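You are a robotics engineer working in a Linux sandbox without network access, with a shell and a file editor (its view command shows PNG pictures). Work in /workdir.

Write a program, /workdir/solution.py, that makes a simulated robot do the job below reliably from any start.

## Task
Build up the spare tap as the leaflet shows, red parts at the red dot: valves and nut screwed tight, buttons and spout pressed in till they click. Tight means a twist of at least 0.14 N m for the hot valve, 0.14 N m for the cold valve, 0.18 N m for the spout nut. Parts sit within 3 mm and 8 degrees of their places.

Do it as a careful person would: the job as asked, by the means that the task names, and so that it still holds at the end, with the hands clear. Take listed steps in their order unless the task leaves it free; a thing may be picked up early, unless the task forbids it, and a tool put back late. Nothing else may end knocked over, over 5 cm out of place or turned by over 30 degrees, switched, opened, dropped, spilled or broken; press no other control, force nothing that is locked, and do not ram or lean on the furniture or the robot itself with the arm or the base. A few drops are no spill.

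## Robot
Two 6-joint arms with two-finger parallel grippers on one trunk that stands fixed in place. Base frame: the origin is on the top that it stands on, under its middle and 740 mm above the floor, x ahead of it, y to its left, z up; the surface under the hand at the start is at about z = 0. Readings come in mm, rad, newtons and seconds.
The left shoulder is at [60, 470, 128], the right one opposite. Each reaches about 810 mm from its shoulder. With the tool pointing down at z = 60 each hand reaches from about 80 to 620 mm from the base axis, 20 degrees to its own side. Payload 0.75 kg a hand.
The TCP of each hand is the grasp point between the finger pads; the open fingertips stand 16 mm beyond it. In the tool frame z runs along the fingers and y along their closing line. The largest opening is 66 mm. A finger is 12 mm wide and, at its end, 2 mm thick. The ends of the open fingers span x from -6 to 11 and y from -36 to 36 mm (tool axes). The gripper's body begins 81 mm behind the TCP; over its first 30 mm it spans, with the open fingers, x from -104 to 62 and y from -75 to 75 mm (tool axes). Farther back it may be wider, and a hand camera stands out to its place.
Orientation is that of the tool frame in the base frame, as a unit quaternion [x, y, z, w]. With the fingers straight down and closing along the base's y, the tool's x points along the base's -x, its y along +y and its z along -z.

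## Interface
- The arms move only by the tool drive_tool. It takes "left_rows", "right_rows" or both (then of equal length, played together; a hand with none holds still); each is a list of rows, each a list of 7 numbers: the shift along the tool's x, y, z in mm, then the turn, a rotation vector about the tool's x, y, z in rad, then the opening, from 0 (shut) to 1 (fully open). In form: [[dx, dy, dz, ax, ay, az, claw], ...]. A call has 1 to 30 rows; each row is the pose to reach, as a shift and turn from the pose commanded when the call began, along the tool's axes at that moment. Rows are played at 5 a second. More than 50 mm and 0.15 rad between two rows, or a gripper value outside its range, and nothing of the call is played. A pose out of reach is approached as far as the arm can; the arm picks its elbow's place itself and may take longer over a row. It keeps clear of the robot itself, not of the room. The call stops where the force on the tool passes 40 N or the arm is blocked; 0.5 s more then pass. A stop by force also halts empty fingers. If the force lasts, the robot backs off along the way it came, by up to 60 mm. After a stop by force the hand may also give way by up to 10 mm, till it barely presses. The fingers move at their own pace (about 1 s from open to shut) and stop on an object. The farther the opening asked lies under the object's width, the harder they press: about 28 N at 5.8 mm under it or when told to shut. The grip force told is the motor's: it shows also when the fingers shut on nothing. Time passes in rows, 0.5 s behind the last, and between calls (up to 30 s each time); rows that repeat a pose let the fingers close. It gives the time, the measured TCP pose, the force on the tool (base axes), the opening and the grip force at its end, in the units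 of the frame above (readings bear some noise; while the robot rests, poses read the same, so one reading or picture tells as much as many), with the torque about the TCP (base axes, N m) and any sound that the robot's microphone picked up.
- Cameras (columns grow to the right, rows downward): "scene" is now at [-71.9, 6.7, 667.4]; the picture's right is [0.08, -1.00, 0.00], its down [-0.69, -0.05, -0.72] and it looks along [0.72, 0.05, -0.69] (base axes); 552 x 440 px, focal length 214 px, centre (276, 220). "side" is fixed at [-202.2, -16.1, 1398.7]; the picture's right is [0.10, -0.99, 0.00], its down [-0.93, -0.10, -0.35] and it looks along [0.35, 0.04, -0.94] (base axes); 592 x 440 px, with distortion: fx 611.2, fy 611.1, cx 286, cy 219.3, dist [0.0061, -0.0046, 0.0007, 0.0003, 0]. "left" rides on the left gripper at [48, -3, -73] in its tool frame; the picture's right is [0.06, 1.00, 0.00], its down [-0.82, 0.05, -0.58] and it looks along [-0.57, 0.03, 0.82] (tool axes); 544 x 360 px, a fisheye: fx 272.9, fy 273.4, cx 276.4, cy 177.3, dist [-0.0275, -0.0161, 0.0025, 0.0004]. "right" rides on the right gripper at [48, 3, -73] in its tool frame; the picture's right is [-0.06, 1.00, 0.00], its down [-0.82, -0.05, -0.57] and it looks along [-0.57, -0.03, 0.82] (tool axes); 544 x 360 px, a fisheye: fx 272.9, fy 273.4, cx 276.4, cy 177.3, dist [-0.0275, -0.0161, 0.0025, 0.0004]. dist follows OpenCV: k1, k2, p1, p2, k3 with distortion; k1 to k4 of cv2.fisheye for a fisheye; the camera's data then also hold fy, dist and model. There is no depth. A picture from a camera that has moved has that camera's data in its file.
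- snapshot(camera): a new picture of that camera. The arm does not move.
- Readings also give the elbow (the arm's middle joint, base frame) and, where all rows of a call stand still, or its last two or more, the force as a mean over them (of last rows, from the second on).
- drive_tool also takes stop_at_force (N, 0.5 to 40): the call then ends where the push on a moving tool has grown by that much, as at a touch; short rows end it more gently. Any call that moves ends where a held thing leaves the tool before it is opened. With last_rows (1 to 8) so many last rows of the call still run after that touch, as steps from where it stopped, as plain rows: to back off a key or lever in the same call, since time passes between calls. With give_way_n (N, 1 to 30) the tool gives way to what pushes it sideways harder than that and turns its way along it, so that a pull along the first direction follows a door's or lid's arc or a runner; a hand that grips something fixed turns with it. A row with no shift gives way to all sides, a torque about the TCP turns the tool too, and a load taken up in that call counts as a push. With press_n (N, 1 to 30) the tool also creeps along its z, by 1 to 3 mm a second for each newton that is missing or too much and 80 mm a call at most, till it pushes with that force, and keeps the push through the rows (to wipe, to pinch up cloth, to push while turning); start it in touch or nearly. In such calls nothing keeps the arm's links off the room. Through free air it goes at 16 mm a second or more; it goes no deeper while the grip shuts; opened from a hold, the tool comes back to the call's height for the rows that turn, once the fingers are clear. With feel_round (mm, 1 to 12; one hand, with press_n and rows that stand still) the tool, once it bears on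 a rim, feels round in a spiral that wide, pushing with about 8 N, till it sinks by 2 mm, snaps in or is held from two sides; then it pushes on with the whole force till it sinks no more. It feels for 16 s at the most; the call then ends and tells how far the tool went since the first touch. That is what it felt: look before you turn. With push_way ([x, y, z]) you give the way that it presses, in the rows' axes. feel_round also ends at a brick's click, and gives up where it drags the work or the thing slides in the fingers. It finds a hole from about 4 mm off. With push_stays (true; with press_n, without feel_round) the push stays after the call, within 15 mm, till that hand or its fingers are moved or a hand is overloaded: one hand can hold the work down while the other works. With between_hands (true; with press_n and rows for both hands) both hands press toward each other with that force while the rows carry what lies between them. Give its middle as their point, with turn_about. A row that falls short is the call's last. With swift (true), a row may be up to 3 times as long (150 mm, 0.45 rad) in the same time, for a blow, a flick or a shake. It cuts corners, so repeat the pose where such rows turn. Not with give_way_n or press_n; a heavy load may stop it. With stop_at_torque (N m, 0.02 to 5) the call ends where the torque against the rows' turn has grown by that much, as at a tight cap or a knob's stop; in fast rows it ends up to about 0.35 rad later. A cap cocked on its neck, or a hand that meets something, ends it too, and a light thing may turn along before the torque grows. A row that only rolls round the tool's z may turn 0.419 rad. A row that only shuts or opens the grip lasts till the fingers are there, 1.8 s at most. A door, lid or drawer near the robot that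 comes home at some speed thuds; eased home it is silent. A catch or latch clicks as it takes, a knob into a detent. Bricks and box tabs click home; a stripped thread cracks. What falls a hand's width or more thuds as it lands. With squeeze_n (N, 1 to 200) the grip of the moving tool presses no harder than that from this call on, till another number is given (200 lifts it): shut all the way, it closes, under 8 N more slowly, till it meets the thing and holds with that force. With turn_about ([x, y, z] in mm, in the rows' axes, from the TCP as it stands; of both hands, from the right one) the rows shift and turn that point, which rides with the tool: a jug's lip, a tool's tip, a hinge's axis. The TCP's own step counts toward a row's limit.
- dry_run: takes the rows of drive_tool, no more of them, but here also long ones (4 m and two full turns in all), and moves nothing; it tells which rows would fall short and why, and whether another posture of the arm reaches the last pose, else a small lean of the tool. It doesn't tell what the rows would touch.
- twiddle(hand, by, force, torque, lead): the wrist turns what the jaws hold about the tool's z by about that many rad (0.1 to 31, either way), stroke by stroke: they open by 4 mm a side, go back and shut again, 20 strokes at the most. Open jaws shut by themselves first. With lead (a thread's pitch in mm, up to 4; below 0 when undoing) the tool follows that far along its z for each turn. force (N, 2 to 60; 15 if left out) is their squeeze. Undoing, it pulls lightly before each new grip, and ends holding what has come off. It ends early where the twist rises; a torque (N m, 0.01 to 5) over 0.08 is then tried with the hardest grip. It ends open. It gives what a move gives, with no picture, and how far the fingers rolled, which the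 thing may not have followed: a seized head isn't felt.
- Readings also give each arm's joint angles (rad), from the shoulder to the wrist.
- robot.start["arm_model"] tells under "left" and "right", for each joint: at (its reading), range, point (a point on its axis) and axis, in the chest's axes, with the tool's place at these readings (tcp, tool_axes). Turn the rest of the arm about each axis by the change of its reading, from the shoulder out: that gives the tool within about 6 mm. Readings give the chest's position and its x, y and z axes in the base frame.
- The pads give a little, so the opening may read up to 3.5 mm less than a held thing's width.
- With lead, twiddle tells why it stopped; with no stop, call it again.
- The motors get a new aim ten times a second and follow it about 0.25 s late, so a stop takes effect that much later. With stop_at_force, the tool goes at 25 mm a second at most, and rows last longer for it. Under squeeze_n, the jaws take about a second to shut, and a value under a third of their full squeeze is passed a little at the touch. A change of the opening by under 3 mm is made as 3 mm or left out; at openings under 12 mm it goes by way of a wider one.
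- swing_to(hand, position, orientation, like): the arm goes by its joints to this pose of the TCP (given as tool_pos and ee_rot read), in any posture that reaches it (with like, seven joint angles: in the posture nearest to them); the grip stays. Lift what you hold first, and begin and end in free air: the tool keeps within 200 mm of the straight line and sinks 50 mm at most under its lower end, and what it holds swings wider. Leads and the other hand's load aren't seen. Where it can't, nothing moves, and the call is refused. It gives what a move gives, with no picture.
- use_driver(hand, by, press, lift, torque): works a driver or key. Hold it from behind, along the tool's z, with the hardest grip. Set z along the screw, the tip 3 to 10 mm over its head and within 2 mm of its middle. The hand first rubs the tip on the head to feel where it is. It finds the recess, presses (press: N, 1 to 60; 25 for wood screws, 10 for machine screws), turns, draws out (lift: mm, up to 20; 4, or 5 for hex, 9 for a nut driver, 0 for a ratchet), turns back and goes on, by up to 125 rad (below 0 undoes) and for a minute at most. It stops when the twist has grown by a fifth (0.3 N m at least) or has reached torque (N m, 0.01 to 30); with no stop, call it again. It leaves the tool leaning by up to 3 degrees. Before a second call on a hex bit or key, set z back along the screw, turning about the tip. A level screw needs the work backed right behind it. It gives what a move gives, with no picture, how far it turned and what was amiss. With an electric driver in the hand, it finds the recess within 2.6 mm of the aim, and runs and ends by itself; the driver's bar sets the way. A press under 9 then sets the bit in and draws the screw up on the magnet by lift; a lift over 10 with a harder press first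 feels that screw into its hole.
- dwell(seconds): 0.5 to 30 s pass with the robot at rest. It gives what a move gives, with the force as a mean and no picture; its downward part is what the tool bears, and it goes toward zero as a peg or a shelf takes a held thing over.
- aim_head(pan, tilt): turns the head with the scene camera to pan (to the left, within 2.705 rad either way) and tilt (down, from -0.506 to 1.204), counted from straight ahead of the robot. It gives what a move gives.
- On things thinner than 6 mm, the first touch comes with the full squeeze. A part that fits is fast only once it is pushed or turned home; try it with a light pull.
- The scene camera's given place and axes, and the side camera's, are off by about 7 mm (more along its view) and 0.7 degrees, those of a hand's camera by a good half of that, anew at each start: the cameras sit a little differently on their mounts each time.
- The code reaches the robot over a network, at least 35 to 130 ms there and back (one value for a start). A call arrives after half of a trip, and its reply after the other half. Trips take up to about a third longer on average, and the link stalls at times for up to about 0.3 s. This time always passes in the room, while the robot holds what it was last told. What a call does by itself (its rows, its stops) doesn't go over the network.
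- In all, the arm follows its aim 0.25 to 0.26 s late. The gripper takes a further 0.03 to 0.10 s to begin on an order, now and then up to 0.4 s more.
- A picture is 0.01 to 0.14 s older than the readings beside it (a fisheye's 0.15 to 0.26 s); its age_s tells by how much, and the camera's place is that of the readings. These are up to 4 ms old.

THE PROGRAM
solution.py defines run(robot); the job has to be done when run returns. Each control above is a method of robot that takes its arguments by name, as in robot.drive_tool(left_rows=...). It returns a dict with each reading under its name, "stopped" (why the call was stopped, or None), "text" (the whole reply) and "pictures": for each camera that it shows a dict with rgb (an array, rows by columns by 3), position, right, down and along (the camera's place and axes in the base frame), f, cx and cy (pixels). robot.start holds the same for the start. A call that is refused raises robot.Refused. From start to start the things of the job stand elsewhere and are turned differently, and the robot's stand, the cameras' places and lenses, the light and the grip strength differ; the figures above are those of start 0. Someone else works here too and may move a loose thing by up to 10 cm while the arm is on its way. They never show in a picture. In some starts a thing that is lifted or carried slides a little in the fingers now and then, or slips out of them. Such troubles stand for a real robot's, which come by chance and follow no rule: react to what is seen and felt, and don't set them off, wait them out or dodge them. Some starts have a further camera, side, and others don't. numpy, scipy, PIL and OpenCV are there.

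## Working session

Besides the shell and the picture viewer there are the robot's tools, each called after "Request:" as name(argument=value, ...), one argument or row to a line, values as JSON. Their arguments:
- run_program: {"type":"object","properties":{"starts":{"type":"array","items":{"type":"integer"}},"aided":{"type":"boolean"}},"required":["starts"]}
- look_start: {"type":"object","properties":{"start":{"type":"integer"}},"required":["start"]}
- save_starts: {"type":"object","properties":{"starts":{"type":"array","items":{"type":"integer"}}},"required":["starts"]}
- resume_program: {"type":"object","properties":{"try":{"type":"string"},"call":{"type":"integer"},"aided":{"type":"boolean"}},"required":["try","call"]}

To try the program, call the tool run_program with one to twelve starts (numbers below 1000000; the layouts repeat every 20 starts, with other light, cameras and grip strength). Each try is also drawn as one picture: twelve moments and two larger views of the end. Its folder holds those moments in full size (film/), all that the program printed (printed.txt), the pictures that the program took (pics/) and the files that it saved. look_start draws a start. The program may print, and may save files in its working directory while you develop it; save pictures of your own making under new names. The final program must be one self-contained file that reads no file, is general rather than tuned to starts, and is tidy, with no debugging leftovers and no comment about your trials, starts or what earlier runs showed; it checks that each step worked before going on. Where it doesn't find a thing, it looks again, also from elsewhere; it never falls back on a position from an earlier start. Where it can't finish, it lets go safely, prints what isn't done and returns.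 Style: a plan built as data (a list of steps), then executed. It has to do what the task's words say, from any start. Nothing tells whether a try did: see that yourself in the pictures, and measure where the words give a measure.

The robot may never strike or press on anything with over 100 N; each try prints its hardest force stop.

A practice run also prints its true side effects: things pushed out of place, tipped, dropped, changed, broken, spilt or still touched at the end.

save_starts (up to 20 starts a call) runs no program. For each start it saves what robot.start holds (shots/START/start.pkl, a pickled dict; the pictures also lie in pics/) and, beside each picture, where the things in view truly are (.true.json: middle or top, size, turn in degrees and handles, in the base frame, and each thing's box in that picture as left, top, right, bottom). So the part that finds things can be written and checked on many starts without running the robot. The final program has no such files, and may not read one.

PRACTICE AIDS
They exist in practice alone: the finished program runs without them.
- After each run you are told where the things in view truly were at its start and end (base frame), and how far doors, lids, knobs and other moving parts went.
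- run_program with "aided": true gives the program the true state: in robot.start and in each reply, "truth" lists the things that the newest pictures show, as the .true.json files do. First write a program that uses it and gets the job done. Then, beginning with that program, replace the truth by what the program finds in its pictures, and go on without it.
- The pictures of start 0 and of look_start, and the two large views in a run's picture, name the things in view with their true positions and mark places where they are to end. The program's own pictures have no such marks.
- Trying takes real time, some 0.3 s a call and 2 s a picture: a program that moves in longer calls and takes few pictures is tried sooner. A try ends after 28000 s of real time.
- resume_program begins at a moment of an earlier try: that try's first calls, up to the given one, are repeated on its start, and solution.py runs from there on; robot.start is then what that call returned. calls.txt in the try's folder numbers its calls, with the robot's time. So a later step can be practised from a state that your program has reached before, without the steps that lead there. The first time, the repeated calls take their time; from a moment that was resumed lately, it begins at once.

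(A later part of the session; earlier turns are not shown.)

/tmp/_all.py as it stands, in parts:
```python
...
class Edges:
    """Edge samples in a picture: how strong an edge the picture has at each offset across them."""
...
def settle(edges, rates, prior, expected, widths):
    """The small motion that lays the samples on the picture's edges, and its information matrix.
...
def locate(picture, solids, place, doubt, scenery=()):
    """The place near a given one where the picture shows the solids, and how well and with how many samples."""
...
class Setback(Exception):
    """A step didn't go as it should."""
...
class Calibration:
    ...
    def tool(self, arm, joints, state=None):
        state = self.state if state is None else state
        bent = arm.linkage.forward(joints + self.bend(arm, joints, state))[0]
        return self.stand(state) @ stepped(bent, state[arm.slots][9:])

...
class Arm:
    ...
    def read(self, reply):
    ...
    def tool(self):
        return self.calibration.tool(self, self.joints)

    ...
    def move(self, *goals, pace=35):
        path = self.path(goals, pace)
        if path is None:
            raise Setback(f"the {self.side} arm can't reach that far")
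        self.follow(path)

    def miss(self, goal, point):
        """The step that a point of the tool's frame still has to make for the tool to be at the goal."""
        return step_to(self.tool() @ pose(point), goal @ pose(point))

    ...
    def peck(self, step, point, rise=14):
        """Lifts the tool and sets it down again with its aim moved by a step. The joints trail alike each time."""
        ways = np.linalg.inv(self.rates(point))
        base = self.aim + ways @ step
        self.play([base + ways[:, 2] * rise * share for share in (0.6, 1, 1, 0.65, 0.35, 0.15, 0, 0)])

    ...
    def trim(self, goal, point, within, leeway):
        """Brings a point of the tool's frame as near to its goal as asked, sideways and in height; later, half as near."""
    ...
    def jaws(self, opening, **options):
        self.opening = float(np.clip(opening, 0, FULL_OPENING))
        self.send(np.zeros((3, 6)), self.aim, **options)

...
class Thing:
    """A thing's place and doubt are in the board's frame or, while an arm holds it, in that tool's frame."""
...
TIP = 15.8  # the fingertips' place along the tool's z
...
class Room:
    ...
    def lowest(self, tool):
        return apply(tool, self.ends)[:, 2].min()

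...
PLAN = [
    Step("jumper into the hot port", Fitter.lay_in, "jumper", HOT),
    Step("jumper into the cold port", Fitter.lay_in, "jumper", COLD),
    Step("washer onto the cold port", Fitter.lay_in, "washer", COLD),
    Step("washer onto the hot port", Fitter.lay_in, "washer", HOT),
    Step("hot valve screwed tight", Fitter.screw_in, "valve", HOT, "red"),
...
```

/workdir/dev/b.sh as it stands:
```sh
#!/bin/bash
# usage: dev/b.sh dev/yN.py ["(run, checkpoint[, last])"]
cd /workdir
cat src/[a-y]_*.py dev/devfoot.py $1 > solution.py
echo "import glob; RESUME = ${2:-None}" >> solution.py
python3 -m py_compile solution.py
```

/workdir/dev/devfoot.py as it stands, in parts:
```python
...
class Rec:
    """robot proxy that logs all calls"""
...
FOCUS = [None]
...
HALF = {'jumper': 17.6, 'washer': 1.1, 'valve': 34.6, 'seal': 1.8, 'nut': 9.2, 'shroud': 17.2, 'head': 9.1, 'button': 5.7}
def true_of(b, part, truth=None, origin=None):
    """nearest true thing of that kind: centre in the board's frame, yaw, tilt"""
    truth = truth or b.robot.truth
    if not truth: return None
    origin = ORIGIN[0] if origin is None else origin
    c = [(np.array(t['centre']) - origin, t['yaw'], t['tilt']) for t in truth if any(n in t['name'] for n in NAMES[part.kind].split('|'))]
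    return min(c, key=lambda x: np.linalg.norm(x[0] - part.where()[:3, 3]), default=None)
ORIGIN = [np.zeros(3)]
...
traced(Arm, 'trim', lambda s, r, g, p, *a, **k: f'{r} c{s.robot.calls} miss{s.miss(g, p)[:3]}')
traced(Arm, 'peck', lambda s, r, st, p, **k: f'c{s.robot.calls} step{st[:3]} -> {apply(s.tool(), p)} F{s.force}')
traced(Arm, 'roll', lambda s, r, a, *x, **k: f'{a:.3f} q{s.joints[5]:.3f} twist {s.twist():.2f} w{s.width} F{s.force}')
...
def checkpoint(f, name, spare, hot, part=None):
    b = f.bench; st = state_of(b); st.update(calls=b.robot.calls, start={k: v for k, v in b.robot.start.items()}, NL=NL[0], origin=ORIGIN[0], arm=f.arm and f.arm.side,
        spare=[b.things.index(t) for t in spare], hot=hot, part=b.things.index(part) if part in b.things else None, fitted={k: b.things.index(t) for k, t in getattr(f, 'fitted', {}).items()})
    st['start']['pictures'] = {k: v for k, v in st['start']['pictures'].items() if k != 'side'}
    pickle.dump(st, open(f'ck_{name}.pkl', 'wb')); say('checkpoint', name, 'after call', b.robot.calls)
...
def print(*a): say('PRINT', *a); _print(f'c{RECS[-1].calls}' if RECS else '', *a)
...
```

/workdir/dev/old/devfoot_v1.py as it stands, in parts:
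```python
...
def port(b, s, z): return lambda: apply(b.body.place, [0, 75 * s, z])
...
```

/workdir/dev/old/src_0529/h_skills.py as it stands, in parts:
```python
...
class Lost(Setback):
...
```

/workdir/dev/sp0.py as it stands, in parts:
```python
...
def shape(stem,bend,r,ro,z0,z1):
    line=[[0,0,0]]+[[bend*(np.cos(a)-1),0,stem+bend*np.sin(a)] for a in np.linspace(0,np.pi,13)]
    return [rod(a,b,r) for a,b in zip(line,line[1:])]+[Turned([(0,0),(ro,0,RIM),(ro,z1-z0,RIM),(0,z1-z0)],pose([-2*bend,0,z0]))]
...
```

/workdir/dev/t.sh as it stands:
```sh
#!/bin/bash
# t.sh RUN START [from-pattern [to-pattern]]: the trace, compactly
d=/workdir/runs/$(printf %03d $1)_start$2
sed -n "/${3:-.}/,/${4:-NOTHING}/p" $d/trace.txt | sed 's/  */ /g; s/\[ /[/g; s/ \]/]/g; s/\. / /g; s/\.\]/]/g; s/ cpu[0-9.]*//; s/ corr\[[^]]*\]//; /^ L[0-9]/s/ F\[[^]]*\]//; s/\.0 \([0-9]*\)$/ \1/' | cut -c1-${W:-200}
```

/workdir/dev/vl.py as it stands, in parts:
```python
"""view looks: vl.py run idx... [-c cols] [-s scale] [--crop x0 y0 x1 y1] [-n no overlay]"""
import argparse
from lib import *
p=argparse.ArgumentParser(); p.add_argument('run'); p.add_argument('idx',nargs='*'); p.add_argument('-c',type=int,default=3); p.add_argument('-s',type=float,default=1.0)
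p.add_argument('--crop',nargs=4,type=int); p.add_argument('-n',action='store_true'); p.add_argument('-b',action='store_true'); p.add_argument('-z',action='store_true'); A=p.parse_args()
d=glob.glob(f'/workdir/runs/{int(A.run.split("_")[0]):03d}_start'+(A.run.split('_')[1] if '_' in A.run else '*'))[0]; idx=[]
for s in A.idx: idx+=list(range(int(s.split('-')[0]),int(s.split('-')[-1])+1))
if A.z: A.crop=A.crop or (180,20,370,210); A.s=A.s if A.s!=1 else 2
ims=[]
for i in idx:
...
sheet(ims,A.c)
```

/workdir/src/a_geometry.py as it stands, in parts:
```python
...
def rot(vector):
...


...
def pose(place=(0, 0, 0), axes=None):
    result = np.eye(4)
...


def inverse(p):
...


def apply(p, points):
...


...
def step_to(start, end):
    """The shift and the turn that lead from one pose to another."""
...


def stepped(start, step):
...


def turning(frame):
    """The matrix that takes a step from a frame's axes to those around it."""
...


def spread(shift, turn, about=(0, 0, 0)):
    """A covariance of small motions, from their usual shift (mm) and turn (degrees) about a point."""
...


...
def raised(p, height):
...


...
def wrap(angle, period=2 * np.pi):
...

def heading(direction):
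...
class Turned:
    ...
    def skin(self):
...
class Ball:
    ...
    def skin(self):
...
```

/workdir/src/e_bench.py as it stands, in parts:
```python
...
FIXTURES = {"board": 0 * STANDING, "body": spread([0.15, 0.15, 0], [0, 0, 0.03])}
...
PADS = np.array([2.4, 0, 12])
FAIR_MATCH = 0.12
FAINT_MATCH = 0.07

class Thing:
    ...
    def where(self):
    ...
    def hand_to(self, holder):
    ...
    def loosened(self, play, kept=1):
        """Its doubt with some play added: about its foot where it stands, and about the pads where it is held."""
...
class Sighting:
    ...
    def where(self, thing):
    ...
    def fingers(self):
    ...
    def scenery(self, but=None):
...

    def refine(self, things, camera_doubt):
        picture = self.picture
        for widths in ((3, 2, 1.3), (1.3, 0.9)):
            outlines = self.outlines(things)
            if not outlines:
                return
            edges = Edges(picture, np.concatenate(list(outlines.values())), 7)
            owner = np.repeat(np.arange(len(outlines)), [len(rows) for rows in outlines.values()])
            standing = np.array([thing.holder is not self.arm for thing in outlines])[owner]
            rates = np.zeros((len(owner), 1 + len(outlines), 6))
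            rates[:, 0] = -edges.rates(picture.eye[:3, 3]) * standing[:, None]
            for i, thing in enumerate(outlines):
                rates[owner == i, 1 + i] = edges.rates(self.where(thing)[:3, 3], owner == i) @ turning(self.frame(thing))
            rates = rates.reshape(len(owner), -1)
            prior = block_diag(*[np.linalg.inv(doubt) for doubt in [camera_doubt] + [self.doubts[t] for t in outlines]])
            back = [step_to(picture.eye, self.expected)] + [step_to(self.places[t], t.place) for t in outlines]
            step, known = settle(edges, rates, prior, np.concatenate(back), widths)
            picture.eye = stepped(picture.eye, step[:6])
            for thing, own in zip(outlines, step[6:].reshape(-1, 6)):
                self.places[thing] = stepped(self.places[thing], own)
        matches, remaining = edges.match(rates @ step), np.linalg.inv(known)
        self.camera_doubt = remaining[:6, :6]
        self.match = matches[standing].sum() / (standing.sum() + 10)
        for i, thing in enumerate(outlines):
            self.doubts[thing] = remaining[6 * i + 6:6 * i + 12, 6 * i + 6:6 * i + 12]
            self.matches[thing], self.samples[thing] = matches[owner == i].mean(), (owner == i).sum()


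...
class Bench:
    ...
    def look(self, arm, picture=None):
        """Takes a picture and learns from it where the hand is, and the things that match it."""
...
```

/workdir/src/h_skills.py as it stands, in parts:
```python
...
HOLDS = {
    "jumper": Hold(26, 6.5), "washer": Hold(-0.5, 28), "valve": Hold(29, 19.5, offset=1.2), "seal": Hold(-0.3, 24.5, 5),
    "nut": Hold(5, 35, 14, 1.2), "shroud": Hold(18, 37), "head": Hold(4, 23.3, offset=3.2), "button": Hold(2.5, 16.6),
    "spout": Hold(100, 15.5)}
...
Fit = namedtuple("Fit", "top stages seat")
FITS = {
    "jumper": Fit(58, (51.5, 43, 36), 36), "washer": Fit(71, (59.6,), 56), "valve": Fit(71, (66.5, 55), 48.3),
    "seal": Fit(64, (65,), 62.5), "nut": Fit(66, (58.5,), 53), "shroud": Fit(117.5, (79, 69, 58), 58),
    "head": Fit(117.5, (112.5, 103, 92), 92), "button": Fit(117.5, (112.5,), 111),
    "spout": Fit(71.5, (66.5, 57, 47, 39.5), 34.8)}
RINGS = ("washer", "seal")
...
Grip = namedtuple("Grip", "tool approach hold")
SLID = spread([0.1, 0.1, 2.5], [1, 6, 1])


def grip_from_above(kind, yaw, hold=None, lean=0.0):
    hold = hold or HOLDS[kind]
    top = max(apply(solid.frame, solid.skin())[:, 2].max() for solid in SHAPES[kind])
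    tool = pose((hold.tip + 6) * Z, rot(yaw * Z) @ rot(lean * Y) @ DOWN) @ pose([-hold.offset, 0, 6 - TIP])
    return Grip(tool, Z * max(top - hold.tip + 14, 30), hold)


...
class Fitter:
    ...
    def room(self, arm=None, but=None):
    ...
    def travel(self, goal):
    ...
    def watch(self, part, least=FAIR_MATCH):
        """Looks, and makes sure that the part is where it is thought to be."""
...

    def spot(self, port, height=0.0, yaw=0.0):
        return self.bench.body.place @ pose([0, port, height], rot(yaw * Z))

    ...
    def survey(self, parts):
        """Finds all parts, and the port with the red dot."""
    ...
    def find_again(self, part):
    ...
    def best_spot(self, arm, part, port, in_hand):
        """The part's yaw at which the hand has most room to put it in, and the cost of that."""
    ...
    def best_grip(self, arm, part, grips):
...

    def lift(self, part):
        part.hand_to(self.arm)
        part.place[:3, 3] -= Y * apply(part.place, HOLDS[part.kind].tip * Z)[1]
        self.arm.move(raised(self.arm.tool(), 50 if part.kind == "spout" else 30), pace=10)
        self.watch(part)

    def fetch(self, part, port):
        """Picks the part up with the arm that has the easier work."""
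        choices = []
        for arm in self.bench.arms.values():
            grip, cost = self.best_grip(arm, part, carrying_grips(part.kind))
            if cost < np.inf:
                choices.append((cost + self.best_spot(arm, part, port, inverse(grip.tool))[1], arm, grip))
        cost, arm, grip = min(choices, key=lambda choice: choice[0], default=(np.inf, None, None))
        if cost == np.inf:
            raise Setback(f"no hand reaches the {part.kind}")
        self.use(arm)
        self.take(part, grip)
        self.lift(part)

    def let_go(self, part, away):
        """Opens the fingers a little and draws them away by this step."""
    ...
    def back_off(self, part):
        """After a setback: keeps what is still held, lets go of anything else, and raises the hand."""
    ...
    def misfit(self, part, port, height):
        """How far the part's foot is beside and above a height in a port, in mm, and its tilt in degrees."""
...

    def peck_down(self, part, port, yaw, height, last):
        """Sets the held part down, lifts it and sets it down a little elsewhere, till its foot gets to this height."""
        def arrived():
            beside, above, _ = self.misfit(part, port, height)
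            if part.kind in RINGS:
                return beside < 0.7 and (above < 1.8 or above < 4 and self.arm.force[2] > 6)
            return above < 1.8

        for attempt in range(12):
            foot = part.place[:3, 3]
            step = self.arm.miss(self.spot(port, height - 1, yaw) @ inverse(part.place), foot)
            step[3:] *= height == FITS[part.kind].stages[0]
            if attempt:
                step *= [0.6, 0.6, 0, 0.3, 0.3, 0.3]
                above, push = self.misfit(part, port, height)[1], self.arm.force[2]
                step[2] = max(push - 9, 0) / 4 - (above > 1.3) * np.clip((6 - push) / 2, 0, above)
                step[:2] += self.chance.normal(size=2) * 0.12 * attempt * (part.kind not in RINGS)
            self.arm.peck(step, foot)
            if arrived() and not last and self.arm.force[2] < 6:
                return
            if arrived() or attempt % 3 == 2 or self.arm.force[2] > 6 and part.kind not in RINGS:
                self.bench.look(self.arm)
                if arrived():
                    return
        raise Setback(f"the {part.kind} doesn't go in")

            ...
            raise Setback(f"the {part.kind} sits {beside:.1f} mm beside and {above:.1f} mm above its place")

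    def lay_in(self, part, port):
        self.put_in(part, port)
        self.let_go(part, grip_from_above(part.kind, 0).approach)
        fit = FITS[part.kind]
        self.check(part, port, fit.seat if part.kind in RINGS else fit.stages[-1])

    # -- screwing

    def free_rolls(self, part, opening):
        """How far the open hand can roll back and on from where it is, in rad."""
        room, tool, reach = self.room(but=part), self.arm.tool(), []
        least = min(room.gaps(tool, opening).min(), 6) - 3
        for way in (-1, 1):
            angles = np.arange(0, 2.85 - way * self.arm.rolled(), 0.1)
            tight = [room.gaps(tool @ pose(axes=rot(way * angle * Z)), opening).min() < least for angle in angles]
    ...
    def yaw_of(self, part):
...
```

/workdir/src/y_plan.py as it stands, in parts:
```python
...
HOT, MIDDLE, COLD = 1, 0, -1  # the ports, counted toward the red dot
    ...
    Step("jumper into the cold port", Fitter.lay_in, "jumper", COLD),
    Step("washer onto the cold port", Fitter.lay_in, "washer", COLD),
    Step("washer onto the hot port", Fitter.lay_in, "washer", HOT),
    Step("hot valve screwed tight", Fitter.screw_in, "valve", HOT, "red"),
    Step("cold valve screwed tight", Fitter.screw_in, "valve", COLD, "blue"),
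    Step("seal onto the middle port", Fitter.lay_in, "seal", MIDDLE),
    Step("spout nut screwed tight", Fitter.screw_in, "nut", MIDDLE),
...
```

```bash
cd /workdir && rm -rf dev/old3 && cp -r src dev/old3 && python3 - <<'E'
def edit(path, pairs):
    s=open(path).read()
    for a,b in pairs:
        if isinstance(a,tuple):
            i=s.index(a[0]); j=s.index(a[1],i); s=s[:i]+b+s[j:]
        else:
            assert s.count(a)==1,(path,a,s.count(a)); s=s.replace(a,b)
    open(path,'w').write(s)
open('dev/ed.py','w').write('''def edit(path, pairs):
    path='/workdir/'+path; s=open(path).read()
    for a,b in pairs:
        if isinstance(a,tuple):
            assert s.count(a[0])==1,(path,a,s.count(a[0]))
            i=s.index(a[0]); j=s.index(a[1],i+1) if a[1] else len(s); s=s[:i]+b+s[j:]
        else:
            assert s.count(a)==1,(path,a,s.count(a)); s=s.replace(a,b)
    open(path,'w').write(s)
''')
edit('src/e_bench.py',[(('    def refine','        matches, remaining'),'''    def refine(self, things, camera_doubt):
        """Fits the poses, and for each part also how much bigger it looks than its shape."""
        picture = self.picture
        for widths in ((3, 2, 1.3), (1.3, 0.9)):
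            outlines = self.outlines(things)
            if not outlines:
                return
            edges, eye = Edges(picture, np.concatenate(list(outlines.values())), 7), picture.eye[:3, 3]
            owner = np.repeat(np.arange(len(outlines)), [len(rows) for rows in outlines.values()])
            standing = np.array([thing.holder is not self.arm for thing in outlines])[owner]
            rates = [-edges.rates(eye) * standing[:, None]]
            doubts, back = [camera_doubt], [step_to(picture.eye, self.expected)]
            for i, thing in enumerate(outlines):
                own, middle = np.zeros((len(owner), 6)), self.where(thing)[:3, 3]
                own[owner == i] = edges.rates(middle, owner == i)
                rates += [own @ turning(self.frame(thing)), own[:, :3] @ (edges.points[owner == i] - eye).mean(0)[:, None]]
                doubts += [self.doubts[thing], 1e-10 if thing.kind in FIXTURES else SWELLING ** 2]
                back += [step_to(self.places[thing], thing.place), [0]]
            rates = np.hstack(rates)
            step, known = settle(edges, rates, np.linalg.inv(block_diag(*doubts)), np.concatenate(back), widths)
            picture.eye = stepped(picture.eye, step[:6])
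            for thing, own in zip(outlines, step[6:].reshape(-1, 7)):
                self.places[thing] = stepped(self.places[thing], own[:6])
'''),
('remaining[6 * i + 6:6 * i + 12, 6 * i + 6:6 * i + 12]','remaining[7 * i + 6:7 * i + 12, 7 * i + 6:7 * i + 12]'),
('FAIR_MATCH = 0.12\n','SWELLING = 0.02\nFAIR_MATCH = 0.12\n')])
edit('src/h_skills.py',[
('SLID = spread([0.1, 0.1, 2.5], [1, 6, 1])\n','''OFFSETS = np.array([(x, y, 0) for x in np.linspace(-3, 3, 25) for y in np.linspace(-3, 3, 25)])
'''),
('def grip_from_above','''def nearness(spot, reach):
    return np.exp(-0.5 * ((OFFSETS[:, :2] - spot) ** 2).sum(1) / reach ** 2)


def grip_from_above'''),
('    def spot(self','''    def watch_load(self, part):
        """Looks at the held part, which may have slid or swung in the fingers."""
        sighting = self.bench.look(self.arm)
        frame, axis = sighting.frame(part), np.r_[part.place[:3, 2], 0, 0, 0]
        doubt = part.loosened(spread([0.5, 0.1, 0.5], [8 if part.kind in RINGS else 1, 8, 2]) + 9 * np.outer(axis, axis))
        place, match, _ = locate(sighting.picture, part.solids, frame @ part.place,
                                 turning(frame) @ doubt @ turning(frame).T, sighting.scenery(part))
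        if match > part.match + 0.05:
            part.place, part.doubt, part.match = inverse(frame) @ place, part.doubt + doubt / 25, match
        if part.match < FAINT_MATCH:
            raise Lost(f"the {part.kind} doesn't show in the fingers")

    def spot(self'''),
(('    def lift','    def fetch'),'''    def lift(self, part):
        """Looks where the closing fingers have put the part, and raises it, slowly at first."""
        part.doubt = part.loosened(spread([1, 1, 0.1], [0.5, 0.5, 3]))
        self.bench.look(self.arm)
        part.hand_to(self.arm)
        part.place[:3, 3] -= Y * apply(part.place, HOLDS[part.kind].tip * Z)[1]
        heights = (2, 4, 6, 9, 14, 50 if part.kind == "spout" else 30)
        self.arm.move(*[raised(self.arm.tool(), height) for height in heights], pace=10)
        self.watch_load(part)

'''),
(('    def peck_down','    # -- screwing'),'''    def bring(self, part, port):
        """Fetches the part and holds it over its port. Tells the yaw that it is to go in with."""
        if not part.holder:
            self.fetch(part, port)
        fit = FITS[part.kind]
        yaw, _ = self.best_spot(self.arm, part, port, part.place)
        self.travel(self.spot(port, fit.top + 14, yaw) @ inverse(part.place))
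        self.watch_load(part)
        over = min(fit.stages[0] + 11, fit.top + 7)
        self.arm.move(*[self.spot(port, height, yaw) @ inverse(part.place) for height in (fit.top + 7, over)], pace=10)
        self.watch_load(part)
        return yaw

    def put_in(self, part, port):
        """Brings the part down into its port, stage by stage; it is still held at the end. Where it catches,
        it is lifted and set down where the way in is then most likely to be."""
        yaw, stages = self.bring(part, port), FITS[part.kind].stages
        arm, chances, offset = self.arm, nearness(0, 0.8), np.zeros(3)
        for height in stages:
            for attempt in range(14):
                foot, before, offset = part.place[:3, 3], offset, OFFSETS[chances.argmax()]
                step = arm.miss(self.spot(port, height - 1) @ pose(before, rot(yaw * Z)) @ inverse(part.place), foot)
                step[3:] *= height == stages[0]
                if attempt:
                    step = step * [0.6, 0.6, 0, 0.3, 0.3, 0.3] + np.r_[np.clip(arm.force[2] / 5 - 1, -1, 1) * Z, 0, 0, 0]
                rise = 14 if height == stages[0] else 11 if attempt else -step[2]
                arm.peck(step + np.r_[offset - before, 0, 0, 0], foot, rise)
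                if attempt % 3 == 1 or height == stages[-1]:
                    self.watch_load(part)
                reached = (inverse(self.spot(port, height)) @ part.where())[:3, 3]
                if reached[2] < 1.8:
                    chances = chances * nearness(reached[:2], 1.0)
                    break
                chances = chances * (1 - 0.6 * nearness(reached[:2], 0.6))
            else:
                raise Setback(f"the {part.kind} doesn't go in")

    def check(self, part, port, height):
        """Looks whether the part sits in its port."""
        part.place = self.spot(port, height, self.yaw_of(part))
        part.doubt = spread([1, 1, 1.5], [1.5, 1.5, 12])
        self.watch(part, FAINT_MATCH)
        beside, above, tilt = self.misfit(part, port, height)
        if beside > 2.2 or above > 2.2 or tilt > 5:
            raise Setback(f"the {part.kind} sits {beside:.1f} mm beside and {above:.1f} mm above its place")
        if part.kind == "head" and abs(wrap(self.yaw_of(part), np.pi / 2)) > np.radians(5):
            raise Setback("the head sits askew")

    def lay_in(self, part, port):
        self.put_in(part, port)
        self.let_go(part, grip_from_above(part.kind, 0).approach)
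        self.check(part, port, FITS[part.kind].stages[-1])

    # -- rings

    def drop_ring(self, part, port, aside=(0, 0, 0)):
        """Lets the ring go with the fingertips just over the port's rim."""
        yaw, rim = self.bring(part, port), FITS[part.kind].stages[0]
        for within in (1.5, 0.4):
            goal = self.spot(port) @ pose(aside, rot(yaw * Z)) @ inverse(part.place)
            self.arm.trim(raised(goal, rim + 1.7 - self.room().lowest(goal)), part.place[:3, 3], within, leeway=within + 0.4)
            self.watch_load(part)
        self.let_go(part, 30 * Z)

    def view_ring(self, part, port):
        """Looks from two sides at a ring that lies on its port."""
        part.place = self.spot(port, FITS[part.kind].seat)
        part.doubt = spread([2, 2, 0.5], [2, 2, 1])
        self.bench.look(self.arm)
        yaw = heading((inverse(part.place) @ self.arm.tool())[:3, 0])
        grip, _ = self.best_grip(self.arm, part, [grip_from_above(part.kind, yaw + turn) for turn in (-1.7, -1.3, 1.3, 1.7)])
        self.travel(part.place @ pose(grip.approach) @ grip.tool)
        self.watch(part, FAINT_MATCH)

    def centre_ring(self, part, port):
        """Pushes a ring that lies on the rim to the port's middle, with fingers that close on that middle."""
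        arm, hold, middle = self.arm, HOLDS[part.kind], self.spot(port, FITS[part.kind].stages[0] + 1)
        yaw = heading((inverse(middle) @ part.place)[:3, 3]) + np.pi / 2
        part.place = middle
        grip, _ = self.best_grip(arm, part, [grip_from_above(part.kind, yaw + turn) for turn in (0, np.pi)])
        arm.opening = hold.width + 16
        self.travel(middle @ pose(8 * Z) @ grip.tool)
        self.bench.look(arm)
        arm.trim(middle @ grip.tool, np.array([hold.offset, 0, TIP]), 0.5, leeway=0.6)
        arm.jaws(2 * part.skin[:, 0].max())
        self.let_go(part, 30 * Z)

    def lay_ring(self, part, port):
        self.drop_ring(part, port)
        self.view_ring(part, port)

'''),
('"washer": Fit(71, (59.6,), 56)','"washer": Fit(71, (58.1,), 56)'),
('"seal": Fit(64, (65,), 62.5)','"seal": Fit(64, (64,), 62.3)'),
('Fit(117.5, (79, 69, 58), 58)','Fit(117.5, (79, 72, 58), 58)'),
('Fit(117.5, (112.5, 103, 92), 92)','Fit(117.5, (113, 106.5, 92), 92)'),
])
edit('src/y_plan.py',[('Fitter.lay_in, "washer", COLD','Fitter.lay_ring, "washer", COLD'),('Fitter.lay_in, "washer", HOT','Fitter.lay_ring, "washer", HOT'),('Fitter.lay_in, "seal"','Fitter.lay_ring, "seal"')])
E
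sed -n 140,274p src/a_geometry.py
for s in 3 11; do W=90 dev/t.sh 50 $s 'STEP 8' 'STEP 10' | grep peck; done
```

```text
            radial = np.c_[np.cos(a), np.sin(a), np.zeros(count)]
            out = unit(self.normals[i] + self.normals[i - 1])
            found.append(np.hstack([r * radial + z * Z, np.cross(Z, radial), out[0] * radial + out[1] * Z]))
        if self.outline:
            reach = np.hypot(eye[0], eye[1])
            for (r0, z0), (r1, z1), (nr, nz) in zip(self.corners, self.corners[1:], self.normals):
                if nr > 0.5 and abs(z1 - z0) > 1.9 and reach > 1e-6:
                    cosine = (nr * r0 + nz * (z0 - eye[2])) / (nr * reach)
                    for side in (-1, 1) if abs(cosine) < 0.95 else ():
                        a = heading(eye) + side * np.arccos(cosine)
                        radial = np.array([np.cos(a), np.sin(a), 0])
                        found.append(line_samples(r0 * radial + z0 * Z, r1 * radial + z1 * Z,
                                                  nr * radial + nz * Z, eye, spacing))
        return found

    def skin(self):
        rings = [np.linspace(a, b, int(np.linalg.norm(b - a) / 7) + 1, endpoint=False)
                 for a, b in zip(self.corners, np.roll(self.corners, -1, 0)) if max(a[0], b[0]) > 0]
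        return np.array([(r * np.cos(a), r * np.sin(a), z) for r, z in np.concatenate(rings)
                         for a in np.linspace(0, 2 * np.pi, int(r) + 3, endpoint=False)])

    def hides(self, eye, points):
        run = eye - points
        r0, z0 = self.corners.T
        r1, z1 = np.roll(self.corners, -1, 0).T
        z1 = np.where(abs(z1 - z0) < 1e-3, z0 + 1e-3, z1)
        slope = (r1 - r0) / (z1 - z0)
        start, growth = r0 + slope * (points[:, 2:] - z0), slope * run[:, 2:]
        a = (run[:, :2] ** 2).sum(1)[:, None] - growth ** 2
        b = (points[:, :2] * run[:, :2]).sum(1)[:, None] - start * growth
        c = (points[:, :2] ** 2).sum(1)[:, None] - start ** 2
        square = b * b - a * c
        root = np.sqrt(np.maximum(square, 0))
        hidden = np.zeros(len(points), bool)
        for sign in (-1, 1):
            t = (sign * root - b) / np.where(abs(a) < 1e-9, 1e-9, a)
            share = (points[:, 2:] + t * run[:, 2:] - z0) / (z1 - z0)
            hidden |= ((square > 0) & (t > 0) & (t < 1) & (share >= 0) & (share <= 1)).any(1)
        return hidden


class Ball:
    def __init__(self, middle, radius):
        self.frame, self.middle, self.size = pose(middle), np.zeros(3), radius

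    def edges(self, eye, spacing):
        distance = np.linalg.norm(eye)
        a = np.arange(16) * np.pi / 8
        sine = min(self.size / distance, 1)
        axes = turn_onto(Z, eye / distance)
        radial = np.c_[np.cos(a), np.sin(a), np.zeros(16)]
        outward = radial * np.sqrt(1 - sine ** 2) + sine * Z
        return [np.hstack([v @ axes.T for v in (self.size * outward, np.cross(Z, radial), outward)])]

    def skin(self):
        return self.size * np.array([X, Y, Z, -X, -Y, -Z])

    def hides(self, eye, points):
        way = unit(eye - points)
        depth = (points * way).sum(1)
        return (depth < 0) & ((points ** 2).sum(1) - depth ** 2 < self.size ** 2)


class Block:
    """A convex solid, given by its corners, and the pairs of points between which it shows edges."""

    def __init__(self, corners, lines=(), frame=None):
        self.frame = np.eye(4) if frame is None else frame
        self.corners = np.array(corners, float)
        self.planes = np.unique(ConvexHull(self.corners).equations.round(6), axis=0)
        self.middle = self.corners.mean(0)
        self.size = np.linalg.norm(self.corners - self.middle, axis=1).max()
        self.lines = []
        for a, b in np.array(lines, float).reshape(-1, 2, 3):
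            touching = abs(self.planes @ np.r_[(a + b) / 2, 1]) < 1e-3
            self.lines.append((a, b, unit(self.planes[touching, :3].sum(0))))

    def edges(self, eye, spacing):
        return [line_samples(a, b, outward, eye, 2 * spacing) for a, b, outward in self.lines]

    def skin(self):
        return np.concatenate([self.corners] + [np.linspace(a, b, int(np.linalg.norm(b - a) / 7) + 2) for a, b, _ in self.lines])

    def gaps(self, points):
        """About how far each point lies outside."""
        return (self.planes[:, :3] @ points.T + self.planes[:, 3:]).max(0)

    def hides(self, eye, points):
        outside = points @ self.planes[:, :3].T + self.planes[:, 3]
        rate = (eye - points) @ self.planes[:, :3].T
        t = -outside / np.where(abs(rate) < 1e-9, 1e-9, rate)
        enter = np.where(rate < 0, t, 0).max(1)
        leave = np.where(rate >= 0, t, 1).min(1)
        return np.maximum(enter, 0) < np.minimum(leave, 1)


def prism(outline, low, high, uprights=True):
    top = [(x, y, high) for x, y in outline]
    foot = [(x, y, low) for x, y in outline]
    return Block(top + foot, list(zip(top, top[1:] + top[:1])) + (list(zip(top, foot)) if uprights else []))


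def box(x0, x1, y0, y1, low, high, uprights=True):
    return prism([(x0, y0), (x1, y0), (x1, y1), (x0, y1)], low, high, uprights)


def rod(a, b, radius, outline=True):
    a, b = np.array(a, float), np.array(b, float)
    length = np.linalg.norm(b - a)
    return Turned([(0, 0), (radius, 0), (radius, length), (0, length)], along(a, b - a), outline)


def edges_of(solids, place, eye, spacing):
    """Rows of (point, tangent, outward) on the edges of solids that stand at a place."""
    found = [np.zeros((0, 3, 3))]
    for solid in solids:
        frame = place @ solid.frame
        for rows in solid.edges(apply(inverse(frame), eye), spacing):
            rows = rows.reshape(-1, 3, 3) @ frame[:3, :3].T
            rows[:, 0] += frame[:3, 3]
            found.append(rows)
    return np.concatenate(found)


def hidden_by(solids, place, eye, points):
    hidden = np.zeros(len(points), bool)
    sight = unit(points - eye)
    for solid in solids:
        frame = place @ solid.frame
        middle = apply(frame, solid.middle) - eye
        near = ~hidden & (middle @ middle - (sight @ middle) ** 2 < solid.size ** 2)
        if near.any():
            back = inverse(frame)
            hidden[near] = solid.hides(apply(back, eye), apply(back, points[near]))
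    return hidden
 peck c325 step[-0 1.6 -9.1] -> [10 -74.8 80.3] F[0 1.4 0.8]
 peck c326 step[-0.7 -0.3 -12.3] -> [9.2 -75.2 67.8] F[-0.5 1 0.4]
 peck c327 step[0.1 0.1 -10.8] -> [8.5 -73.9 59.1] F[0.1 -1.5 6.4]
 peck c345 step[0.3 0.3 -6.1] -> [9.1 75 76] F[0.7 -2.6 0.6]
 peck c346 step[0.8 -0.3 -8] -> [9.1 75.1 70.1] F[0.8 -2.9 -0.4]
 peck c347 step[0.7 -0.4 -13.1] -> [10.3 74 62.5] F[-0.6 0.1 0.7]
 peck c348 step[-0.1 0.6 -2.6] -> [10.5 75.2 58.9] F[0.9 -1.2 0.4]
 peck c389 step[-1.7 0.2 -6.5] -> [8.5 -74.4 69.3] F[3.1 2.7 -0.1]
 peck c390 step[1.3 -0 -1.3] -> [9.9 -74.5 70.6] F[2.2 2.8 0.2]
 peck c391 step[-0.1 0.1 -13.5] -> [9.9 -74.6 60.6] F[0.7 1 -0.3]
 peck c392 step[-0.1 0 -2.6] -> [10.8 -73.9 61] F[0.6 -0.2 6.7]
 peck c394 step[-0.1 0.1 0] -> [10.2 -74.6 59.7] F[2.1 1.4 0.8]
 peck c421 step[1 -3.2 -8.6] -> [12.1 74.3 81.2] F[-0.6 0.1 2]
 peck c422 step[-1.3 0.4 -2] -> [9.8 75.2 75.8] F[0.2 -1 1]
 peck c423 step[0.8 0.2 -7.8] -> [10.9 74.2 71.8] F[0.4 -0.1 0.8]
 peck c424 step[-0.2 0.6 -2.6] -> [10.1 75.8 66.3] F[-0.6 0.1 -0.3]
 peck c425 step[0.4 -0.4 -9.3] -> [11.2 74.6 60.8] F[-1.5 1 6.8]
 peck c427 step[-0.5 0.4 0] -> [11.2 74.6 59.2] F[0.8 0.2 0.9]
```

```bash
cd /workdir && python3 - <<'E'
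import sys; sys.path.insert(0,'dev')
from ed import edit
edit('src/h_skills.py',[('np.clip(arm.force[2] / 5 - 1, -1, 1)','np.clip(arm.force[2] / 4 - 1.5, -1.5, 1.5)')])
edit('dev/devfoot.py',[("lambda s, r, st, p, **k: f'c{s.robot.calls} step","lambda s, r, st, p, *a, **k: f'c{s.robot.calls} step")])
E
cat > dev/x24.py <<'E'
def experiment(robot):
    for t in robot.start.get('truth', []):
        if t['name'] == 'mixer body': ORIGIN[0] = np.array([t['centre'][0] - 37, t['centre'][1], 24.])
    f = Fitter(Rec(robot)); spare = [Thing(step.kind, colour=step.colour) for step in PLAN]
    hot = f.survey(spare); rng = np.random.default_rng(int(abs(robot.start['left_tool_pos'][0]) * 10))
    checkpoint(f, 0, spare, hot)
    seal = next(p for p in spare if p.kind == 'seal'); ws = sorted((p for p in spare if p.kind == 'washer'), key=lambda p: p.place[1, 3])
    def rep(tag, part, port):
        t = true_of(f.bench, part); P = inverse(f.spot(port)) @ part.place
        print(tag, f'L{NL[0]-1} est', P[:3, 3], np.degrees(P[:2, 2]), f'm{part.match:.2f} true', t[0] - f.spot(port)[:3, 3] - Z * HALF[part.kind], t[2]); return t[2] > 1
    for part, port, r in [(seal, 0, 0), (seal, 0, 0.8), (seal, 0, 1.5), (seal, 0, 2.5), (ws[0], -75, 1.5), (ws[1], 75, 3)]:
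        FOCUS[0] = part; a = rng.uniform(0, 7)
        try:
            f.drop_ring(part, port, r * np.array([np.cos(a), np.sin(a), 0])); print(part.kind, 'let go at', (inverse(f.spot(port)) @ part.place)[:3, 3])
            f.view_ring(part, port)
            for k in range(3):
                if not rep('  ', part, port): break
                f.centre_ring(part, port); f.view_ring(part, port)
        except Setback as e:
            print('setback', e); f.back_off(part)
            if isinstance(e, Lost) and not part.holder and part.place[2, 3] < 30: f.find_again(part)
E
dev/b.sh dev/x24.py
```

```text
(no output)
```

Request:
run_program(
  starts=[21,22,23,24],
  aided=true,
)

```text
start 21: the program ran to its end; ended at 224 s after 119 calls; force stops 0; side effects: none; picture: runs/058_start21/film.png
truly, at the start (base frame, mm): valve jumper middle [223.0, 140.0, 42.0], turned -90.0 degrees; fibre washer middle [223.0, 80.0, 35.0], turned -90.0 degrees; valve shroud middle [368.0, 145.0, 41.0], turned -90.0 degrees; cross head middle [338.0, 240.0, 33.0], turned -110.0 degrees; valve jumper middle [223.0, -180.0, 42.0], turned -90.0 degrees; fibre washer middle [223.0, -120.0, 35.0], turned -90.0 degrees; valve shroud middle [368.0, -185.0, 41.0], turned -90.0 degrees; cross head middle [338.0, -280.0, 33.0], turned -70.0 degrees; spout seal middle [223.0, 15.0, 36.0], turned -90.0 degrees; hot valve middle [298.0, 155.0, 60.0], turned -90.0 degrees; index button middle [253.0, 225.0, 30.0], turned -90.0 degrees; cold valve middle [298.0, -195.0, 60.0], turned -90.0 degrees; index button middle [253.0, -265.0, 30.0], turned -90.0 degrees; spout nut middle [223.0, -55.0, 33.0], turned -90.0 degrees; swan neck spout middle [425.0, -205.0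, 117.0], turned 180.0 degrees; mixer body middle [350.0, -20.0, 56.0], turned -90.0 degrees
truly, at the end (base frame, mm): valve jumper middle [223.0, 140.0, 42.0], turned -90.0 degrees; fibre washer middle [323.0, 55.0, 81.0], turned -90.0 degrees; valve shroud middle [368.0, 145.0, 41.0], turned -90.0 degrees; cross head middle [338.0, 240.0, 33.0], turned -110.0 degrees; valve jumper middle [223.0, -180.0, 42.0], turned -90.0 degrees; fibre washer middle [323.0, -95.0, 81.0], turned -105.0 degrees; valve shroud middle [368.0, -185.0, 41.0], turned -90.0 degrees; cross head middle [338.0, -280.0, 33.0], turned -70.0 degrees; spout seal middle [323.0, -20.0, 88.0], turned -105.0 degrees; hot valve middle [298.0, 155.0, 60.0], turned -90.0 degrees; index button middle [253.0, 225.0, 30.0], turned -90.0 degrees; cold valve middle [298.0, -195.0, 60.0], turned -90.0 degrees; index button middle [253.0, -265.0, 30.0], turned -90.0 degrees; spout nut middle [223.0, -55.0, 33.0], turned -90.0 degrees; swan neck spout middle [425.0, -205.0, 117.0], turned -180.0 degrees; mixer body middle [349.0, -20.0, 56.0], turned -90.0 degrees
c31 seal let go at [-0.1  0.1 69.4]
c34    L15 est [ 0.   0.4 62.6] [-1.1 -0.6] m0.19 true [-0.1 -0.2 62.2] 0
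c39 setback the fingers closed to 29 mm, not on the seal
c48 setback the fingers closed to 29 mm, not on the seal
c57 setback the fingers closed to 29 mm, not on the seal
c79 washer let go at [ 1.5  0.7 59.2]
c82    L31 est [ 0.4  0.4 56.1] [-0.4  0.1] m0.27 true [-0.1 -0.5 55.9] 0
c103 washer let go at [ 1.1  2.3 59.9]
c106    L41 est [ 1.2  1.9 56.4] [-0.5 -0.2] m0.29 true [ 0.9  2.  56.9] 4
c119    L44 est [-0.1  0.2 56.3] [0.2 0.2] m0.23 true [-0.1  0.1 55.9] 0
c119 wall 354 cpu 67

start 22: the program ran to its end; ended at 281 s after 153 calls; force stops 0; side effects: none; picture: runs/058_start22/film.png
truly, at the start (base frame, mm): valve jumper middle [223.0, 140.0, 42.0], turned -90.0 degrees; fibre washer middle [223.0, 80.0, 35.0], turned -90.0 degrees; valve shroud middle [368.0, 145.0, 41.0], turned -90.0 degrees; cross head middle [338.0, 240.0, 33.0], turned -110.0 degrees; valve jumper middle [223.0, -180.0, 42.0], turned -90.0 degrees; fibre washer middle [223.0, -120.0, 35.0], turned -90.0 degrees; valve shroud middle [368.0, -185.0, 41.0], turned -90.0 degrees; cross head middle [338.0, -280.0, 33.0], turned -70.0 degrees; spout seal middle [223.0, 15.0, 36.0], turned -90.0 degrees; hot valve middle [298.0, 155.0, 60.0], turned -90.0 degrees; index button middle [253.0, 225.0, 30.0], turned -90.0 degrees; cold valve middle [298.0, -195.0, 60.0], turned -90.0 degrees; index button middle [253.0, -265.0, 30.0], turned -90.0 degrees; spout nut middle [223.0, -55.0, 33.0], turned -90.0 degrees; swan neck spout middle [425.0, -205.0, 117.0], turned -180.0 degrees; mixer body middle [350.0, -20.0, 56.0], turned -90.0 degrees
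truly, at the end (base frame, mm): valve jumper middle [223.0, 140.0, 42.0], turned -90.0 degrees; fibre washer middle [323.0, 55.0, 81.0], turned -74.0 degrees; valve shroud middle [368.0, 145.0, 41.0], turned -90.0 degrees; cross head middle [338.0, 240.0, 33.0], turned -110.0 degrees; valve jumper middle [223.0, -180.0, 42.0], turned -90.0 degrees; fibre washer middle [323.0, -95.0, 81.0], turned -105.0 degrees; valve shroud middle [368.0, -185.0, 41.0], turned -90.0 degrees; cross head middle [338.0, -280.0, 33.0], turned -70.0 degrees; spout seal middle [323.0, -20.0, 88.0], turned -88.0 degrees; hot valve middle [298.0, 155.0, 60.0], turned -90.0 degrees; index button middle [253.0, 225.0, 30.0], turned -90.0 degrees; cold valve middle [298.0, -195.0, 60.0], turned -90.0 degrees; index button middle [253.0, -265.0, 30.0], turned -90.0 degrees; spout nut middle [223.0, -55.0, 33.0], turned -90.0 degrees; swan neck spout middle [425.0, -205.0, 117.0], turned -180.0 degrees; mixer body middle [349.0, -20.0, 56.0], turned -90.0 degrees
c32 seal let go at [ 0.4  0.2 68.9]
c35    L15 est [ 0.7  0.7 62.6] [-1.4 -0.9] m0.16 true [ 1.   0.8 62.2] 2
c47    L18 est [ 0.3  0.6 62.8] [ 0.3 -1.1] m0.14 true [ 0.1 -0.3 62.2] 2
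c57    L21 est [-0.1 -0.3 62.5] [-1.2 -0.5] m0.15 true [-0.  -1.1 62.2] 2
c73 setback the fingers closed to 29 mm, not on the seal
c82 setback the fingers closed to 29 mm, not on the seal
c91 setback the fingers closed to 29 mm, not on the seal
c116 washer let go at [ 1.  -1.1 60.1]
c119    L40 est [ 0.5 -0.6 56.1] [0.2 0.3] m0.28 true [-0.  -0.4 55.9] 0
c139 washer let go at [ 0.4 -2.9 62. ]
c142    L50 est [ 0.4 -3.2 56.6] [-0.3  0.9] m0.29 true [ 0.  -3.  57.9] 5
c153    L53 est [ 0.1 -0.4 56. ] [0.4 0.6] m0.25 true [-0.2  0.1 55.9] 0
c153 wall 420 cpu 69

start 23: the program ran to its end; ended at 210 s after 112 calls; force stops 0; side effects: none; picture: runs/058_start23/film.png
truly, at the start (base frame, mm): valve jumper middle [173.0, 140.0, 42.0], turned -90.0 degrees; fibre washer middle [173.0, 80.0, 35.0], turned -90.0 degrees; valve shroud middle [318.0, 145.0, 41.0], turned -90.0 degrees; cross head middle [288.0, 240.0, 33.0], turned -110.0 degrees; valve jumper middle [173.0, -180.0, 42.0], turned -90.0 degrees; fibre washer middle [173.0, -120.0, 35.0], turned -90.0 degrees; valve shroud middle [318.0, -185.0, 41.0], turned -90.0 degrees; cross head middle [288.0, -280.0, 33.0], turned -70.0 degrees; spout seal middle [173.0, 15.0, 36.0], turned -90.0 degrees; hot valve middle [248.0, 155.0, 60.0], turned -90.0 degrees; index button middle [203.0, 225.0, 30.0], turned -90.0 degrees; cold valve middle [248.0, -195.0, 60.0], turned -90.0 degrees; index button middle [203.0, -265.0, 30.0], turned -90.0 degrees; spout nut middle [173.0, -55.0, 33.0], turned -90.0 degrees; swan neck spout middle [375.0, -205.0, 117.0], turned -180.0 degrees; mixer body middle [300.0, -20.0, 56.0], turned -90.0 degrees
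truly, at the end (base frame, mm): valve jumper middle [173.0, 140.0, 42.0], turned -90.0 degrees; fibre washer middle [273.0, 55.0, 81.0], turned -74.0 degrees; valve shroud middle [318.0, 145.0, 41.0], turned -90.0 degrees; cross head middle [288.0, 240.0, 33.0], turned -110.0 degrees; valve jumper middle [173.0, -180.0, 42.0], turned -90.0 degrees; fibre washer middle [274.0, -94.0, 81.0], turned -105.0 degrees; valve shroud middle [318.0, -185.0, 41.0], turned -90.0 degrees; cross head middle [288.0, -280.0, 33.0], turned -70.0 degrees; spout seal middle [273.0, -19.0, 88.0], turned -105.0 degrees; hot valve middle [248.0, 155.0, 60.0], turned -90.0 degrees; index button middle [203.0, 225.0, 30.0], turned -90.0 degrees; cold valve middle [248.0, -195.0, 60.0], turned -90.0 degrees; index button middle [203.0, -265.0, 30.0], turned -90.0 degrees; spout nut middle [173.0, -55.0, 33.0], turned -90.0 degrees; swan neck spout middle [375.0, -205.0, 117.0], turned -180.0 degrees; mixer body middle [299.0, -20.0, 56.0], turned -90.0 degrees
c30 seal let go at [ 0.1  0.  70.6]
c33    L15 est [ 0.2  0.5 62.6] [-0.  -1.1] m0.16 true [ 0.1  0.8 62.2] 1
c38 setback the fingers closed to 29 mm, not on the seal
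c46 setback the fingers closed to 29 mm, not on the seal
c54 setback the fingers closed to 29 mm, not on the seal
c75 washer let go at [ 1.1  1.  60.2]
c78    L31 est [ 0.6  0.6 56.2] [-0.4 -0.2] m0.28 true [ 1.1  0.7 55.9] 0
c98 washer let go at [-2.2 -1.9 60.7]
c101    L41 est [-2.4 -1.9 56.4] [1.2 0.6] m0.28 true [-2.1 -1.  57.9] 5
c112    L44 est [-0.5 -0.3 56.1] [ 0.5 -0.5] m0.25 true [-0.1  0.2 55.9] 0
c112 wall 334 cpu 66

start 24: the program ran to its end; ended at 186 s after 96 calls; force stops 0; side effects: none; picture: runs/058_start24/film.png
truly, at the start (base frame, mm): valve jumper middle [223.0, 140.0, 42.0], turned -90.0 degrees; fibre washer middle [223.0, 80.0, 35.0], turned -90.0 degrees; valve shroud middle [368.0, 145.0, 41.0], turned -90.0 degrees; cross head middle [338.0, 240.0, 33.0], turned -110.0 degrees; valve jumper middle [223.0, -180.0, 42.0], turned -90.0 degrees; fibre washer middle [223.0, -120.0, 35.0], turned -90.0 degrees; valve shroud middle [368.0, -185.0, 41.0], turned -90.0 degrees; cross head middle [338.0, -280.0, 33.0], turned -70.0 degrees; spout seal middle [223.0, 15.0, 36.0], turned -90.0 degrees; hot valve middle [298.0, 155.0, 60.0], turned -90.0 degrees; index button middle [253.0, 225.0, 30.0], turned -90.0 degrees; cold valve middle [298.0, -195.0, 60.0], turned -90.0 degrees; index button middle [253.0, -265.0, 30.0], turned -90.0 degrees; spout nut middle [223.0, -55.0, 33.0], turned -90.0 degrees; swan neck spout middle [425.0, -205.0, 117.0], turned -180.0 degrees; mixer body middle [350.0, -20.0, 56.0], turned -90.0 degrees
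truly, at the end (base frame, mm): valve jumper middle [223.0, 140.0, 42.0], turned -90.0 degrees; fibre washer middle [247.0, 71.0, 25.0], turned -137.0 degrees; valve shroud middle [368.0, 145.0, 41.0], turned -90.0 degrees; cross head middle [338.0, 240.0, 33.0], turned -110.0 degrees; valve jumper middle [223.0, -180.0, 42.0], turned -90.0 degrees; fibre washer middle [324.0, -95.0, 81.0], turned -105.0 degrees; valve shroud middle [368.0, -185.0, 41.0], turned -90.0 degrees; cross head middle [338.0, -280.0, 33.0], turned -70.0 degrees; spout seal middle [323.0, -20.0, 88.0], turned -105.0 degrees; hot valve middle [298.0, 155.0, 60.0], turned -90.0 degrees; index button middle [253.0, 225.0, 30.0], turned -90.0 degrees; cold valve middle [298.0, -195.0, 60.0], turned -90.0 degrees; index button middle [253.0, -265.0, 30.0], turned -90.0 degrees; spout nut middle [223.0, -55.0, 33.0], turned -90.0 degrees; swan neck spout middle [425.0, -205.0, 117.0], turned -180.0 degrees; mixer body middle [349.0, -20.0, 56.0], turned -90.0 degrees
c31 seal let go at [-0.4 -0.5 66.5]
c34    L15 est [-0.4 -0.2 62.4] [-0.4 -0. ] m0.13 true [ 0.  -0.1 62.2] 0
c39 setback the fingers closed to 29 mm, not on the seal
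c48 setback the fingers closed to 29 mm, not on the seal
c56 setback the fingers closed to 29 mm, not on the seal
c79 washer let go at [ 1.4 -0.6 59.9]
c82    L31 est [ 0.7 -0.4 56.2] [0.4 0.2] m0.23 true [ 1.2 -0.4 55.9] 0
c92 setback the left arm stopped: stopped in row 6 (left hand): the held thing left the tool; the commanded pose is now the measured one
c96 wall 300 cpu 64
```

```bash
cd /workdir && dev/t.sh 58 23 'checkpoint 0' 'PRINT'; dev/t.sh 58 24 'L31' ; cd dev; python3 vl.py 58_23 10-13 -z -c 4
```

```text
checkpoint 0 after call 11
 travel l c12 to[-66.9 359.7 212.7] yaw-41 miss[-1 0.3 -1.4] elbow2.05
 travel r c13 to[-89.1 37.5 55.5] yaw75 miss[-0.3 0.9 -0.1] elbow1.26
 L6 r c14 m0.30 | seal m0.34/82 at[-90.4 35.2 10] tilt[-0 -0] yaw0 true[-90 35 10.2] -90 0
 L7 r c16 m0.29 | seal m0.29/109 at[-90.4 35.5 10] tilt[-0 -0] yaw0 true[-90 35 10.2] -90 0
 trim None c16 miss[-0.4 0.7 0.2]
 jaws 0 -> 23.9 grip 3.5
 L8 r c18 m0.27 | seal m0.24/99 at[-89.5 35.1 10] tilt[-0 -0.1] yaw-0 true[-89 35 10.2] -90 0
 L9 r c20 m0.28 | seal m0.26/105 at[-89.7 35 37.6] tilt[-0.3 -0.4] yaw0 hand[1.4 -0.1 11.5] true[-89 35 37.2] -90 0
 travel r c21 to[10.9 1.5 89.5] yaw60 miss[-0.4 -0.6 -1.7] elbow1.12
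 L10 r c22 m0.31 | seal m0.24/107 at[10.6 0.1 79.8] tilt[-0.4 -0.2] yaw-15 hand[1.5 -0.1 11.4] true[11 0 79.2] -105 1
 L11 r c24 m0.30 | seal m0.25/108 at[10.3 0.9 74.5] tilt[-0.4 -0.4] yaw-15 hand[1.5 -0 11.3] true[11 1 73.2] -105 1
 trim None c25 miss[-0.4 0.1 -0.1]
 L12 r c26 m0.31 | seal m0.24/108 at[10.4 -0.2 70.2] tilt[-0.1 -0.2] yaw-15 hand[1.5 -0 11.3] true[11 0 69.2] -105 1
 trim None c27 miss[-0.1 -0.1 -0.5]
 L13 r c28 m0.32 | seal m0.21/109 at[10 0.3 70.6] tilt[-0.3 0] yaw-15 hand[1.6 -0 11.4] true[11 1 70.2] -105 1
PRINT seal let go at [0.1 0 70.6]
 L31 r c82 m0.23 | washer m0.23/103 at[10.6 -75 56.2] tilt[0.4 0.2] yaw0 true[11 -75 55.9] -105 0
PRINT L31 est [0.7 -0.4 56.2] [0.4 0.2] m0.23 true [1.2 -0.4 55.9] 0
 travel r c83 to[-117 -323.1 214.8] yaw40 miss[-2.6 -2 -2.6] elbow2.03
 travel l c84 to[-88.9 98.1 55.3] yaw-60 miss[1 -0.4 -0.4] elbow1.67
 L32 l c85 m0.25 | washer m0.29/131 at[-89.8 100.1 10] tilt[-0.1 -0] yaw-0 true[-90 100 9.9] -90 0
 L33 l c87 m0.27 | washer m0.32/168 at[-89.8 100 10] tilt[-0.1 0] yaw-0 true[-90 100 9.9] -90 0
 trim None c87 miss[0.3 0.4 -0.5]
 jaws 0 -> 28.1 grip 24.7
 L34 l c89 m0.26 | washer m0.27/144 at[-89.9 100.1 10] tilt[-0.1 0.1] yaw-0 true[-90 100 9.9] -90 0
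 L35 l c91 m0.24 | washer m0.34/144 at[-89.8 100.3 38.2] tilt[0.2 -0.3] yaw0 hand[2.5 -0 15.3] true[-90 100 38.9] -90 0
 [92 drive_tool] stopped in row 6 (left hand): the held thing left the tool; the commanded pose is now the measured one
PRINT setback the left arm stopped: stopped in row 6 (left hand): the held thing left the tool; the commanded pose is now the measured one
 jaws 0.0 -> 0.0 grip 17.0
PRINT wall 300 64
```

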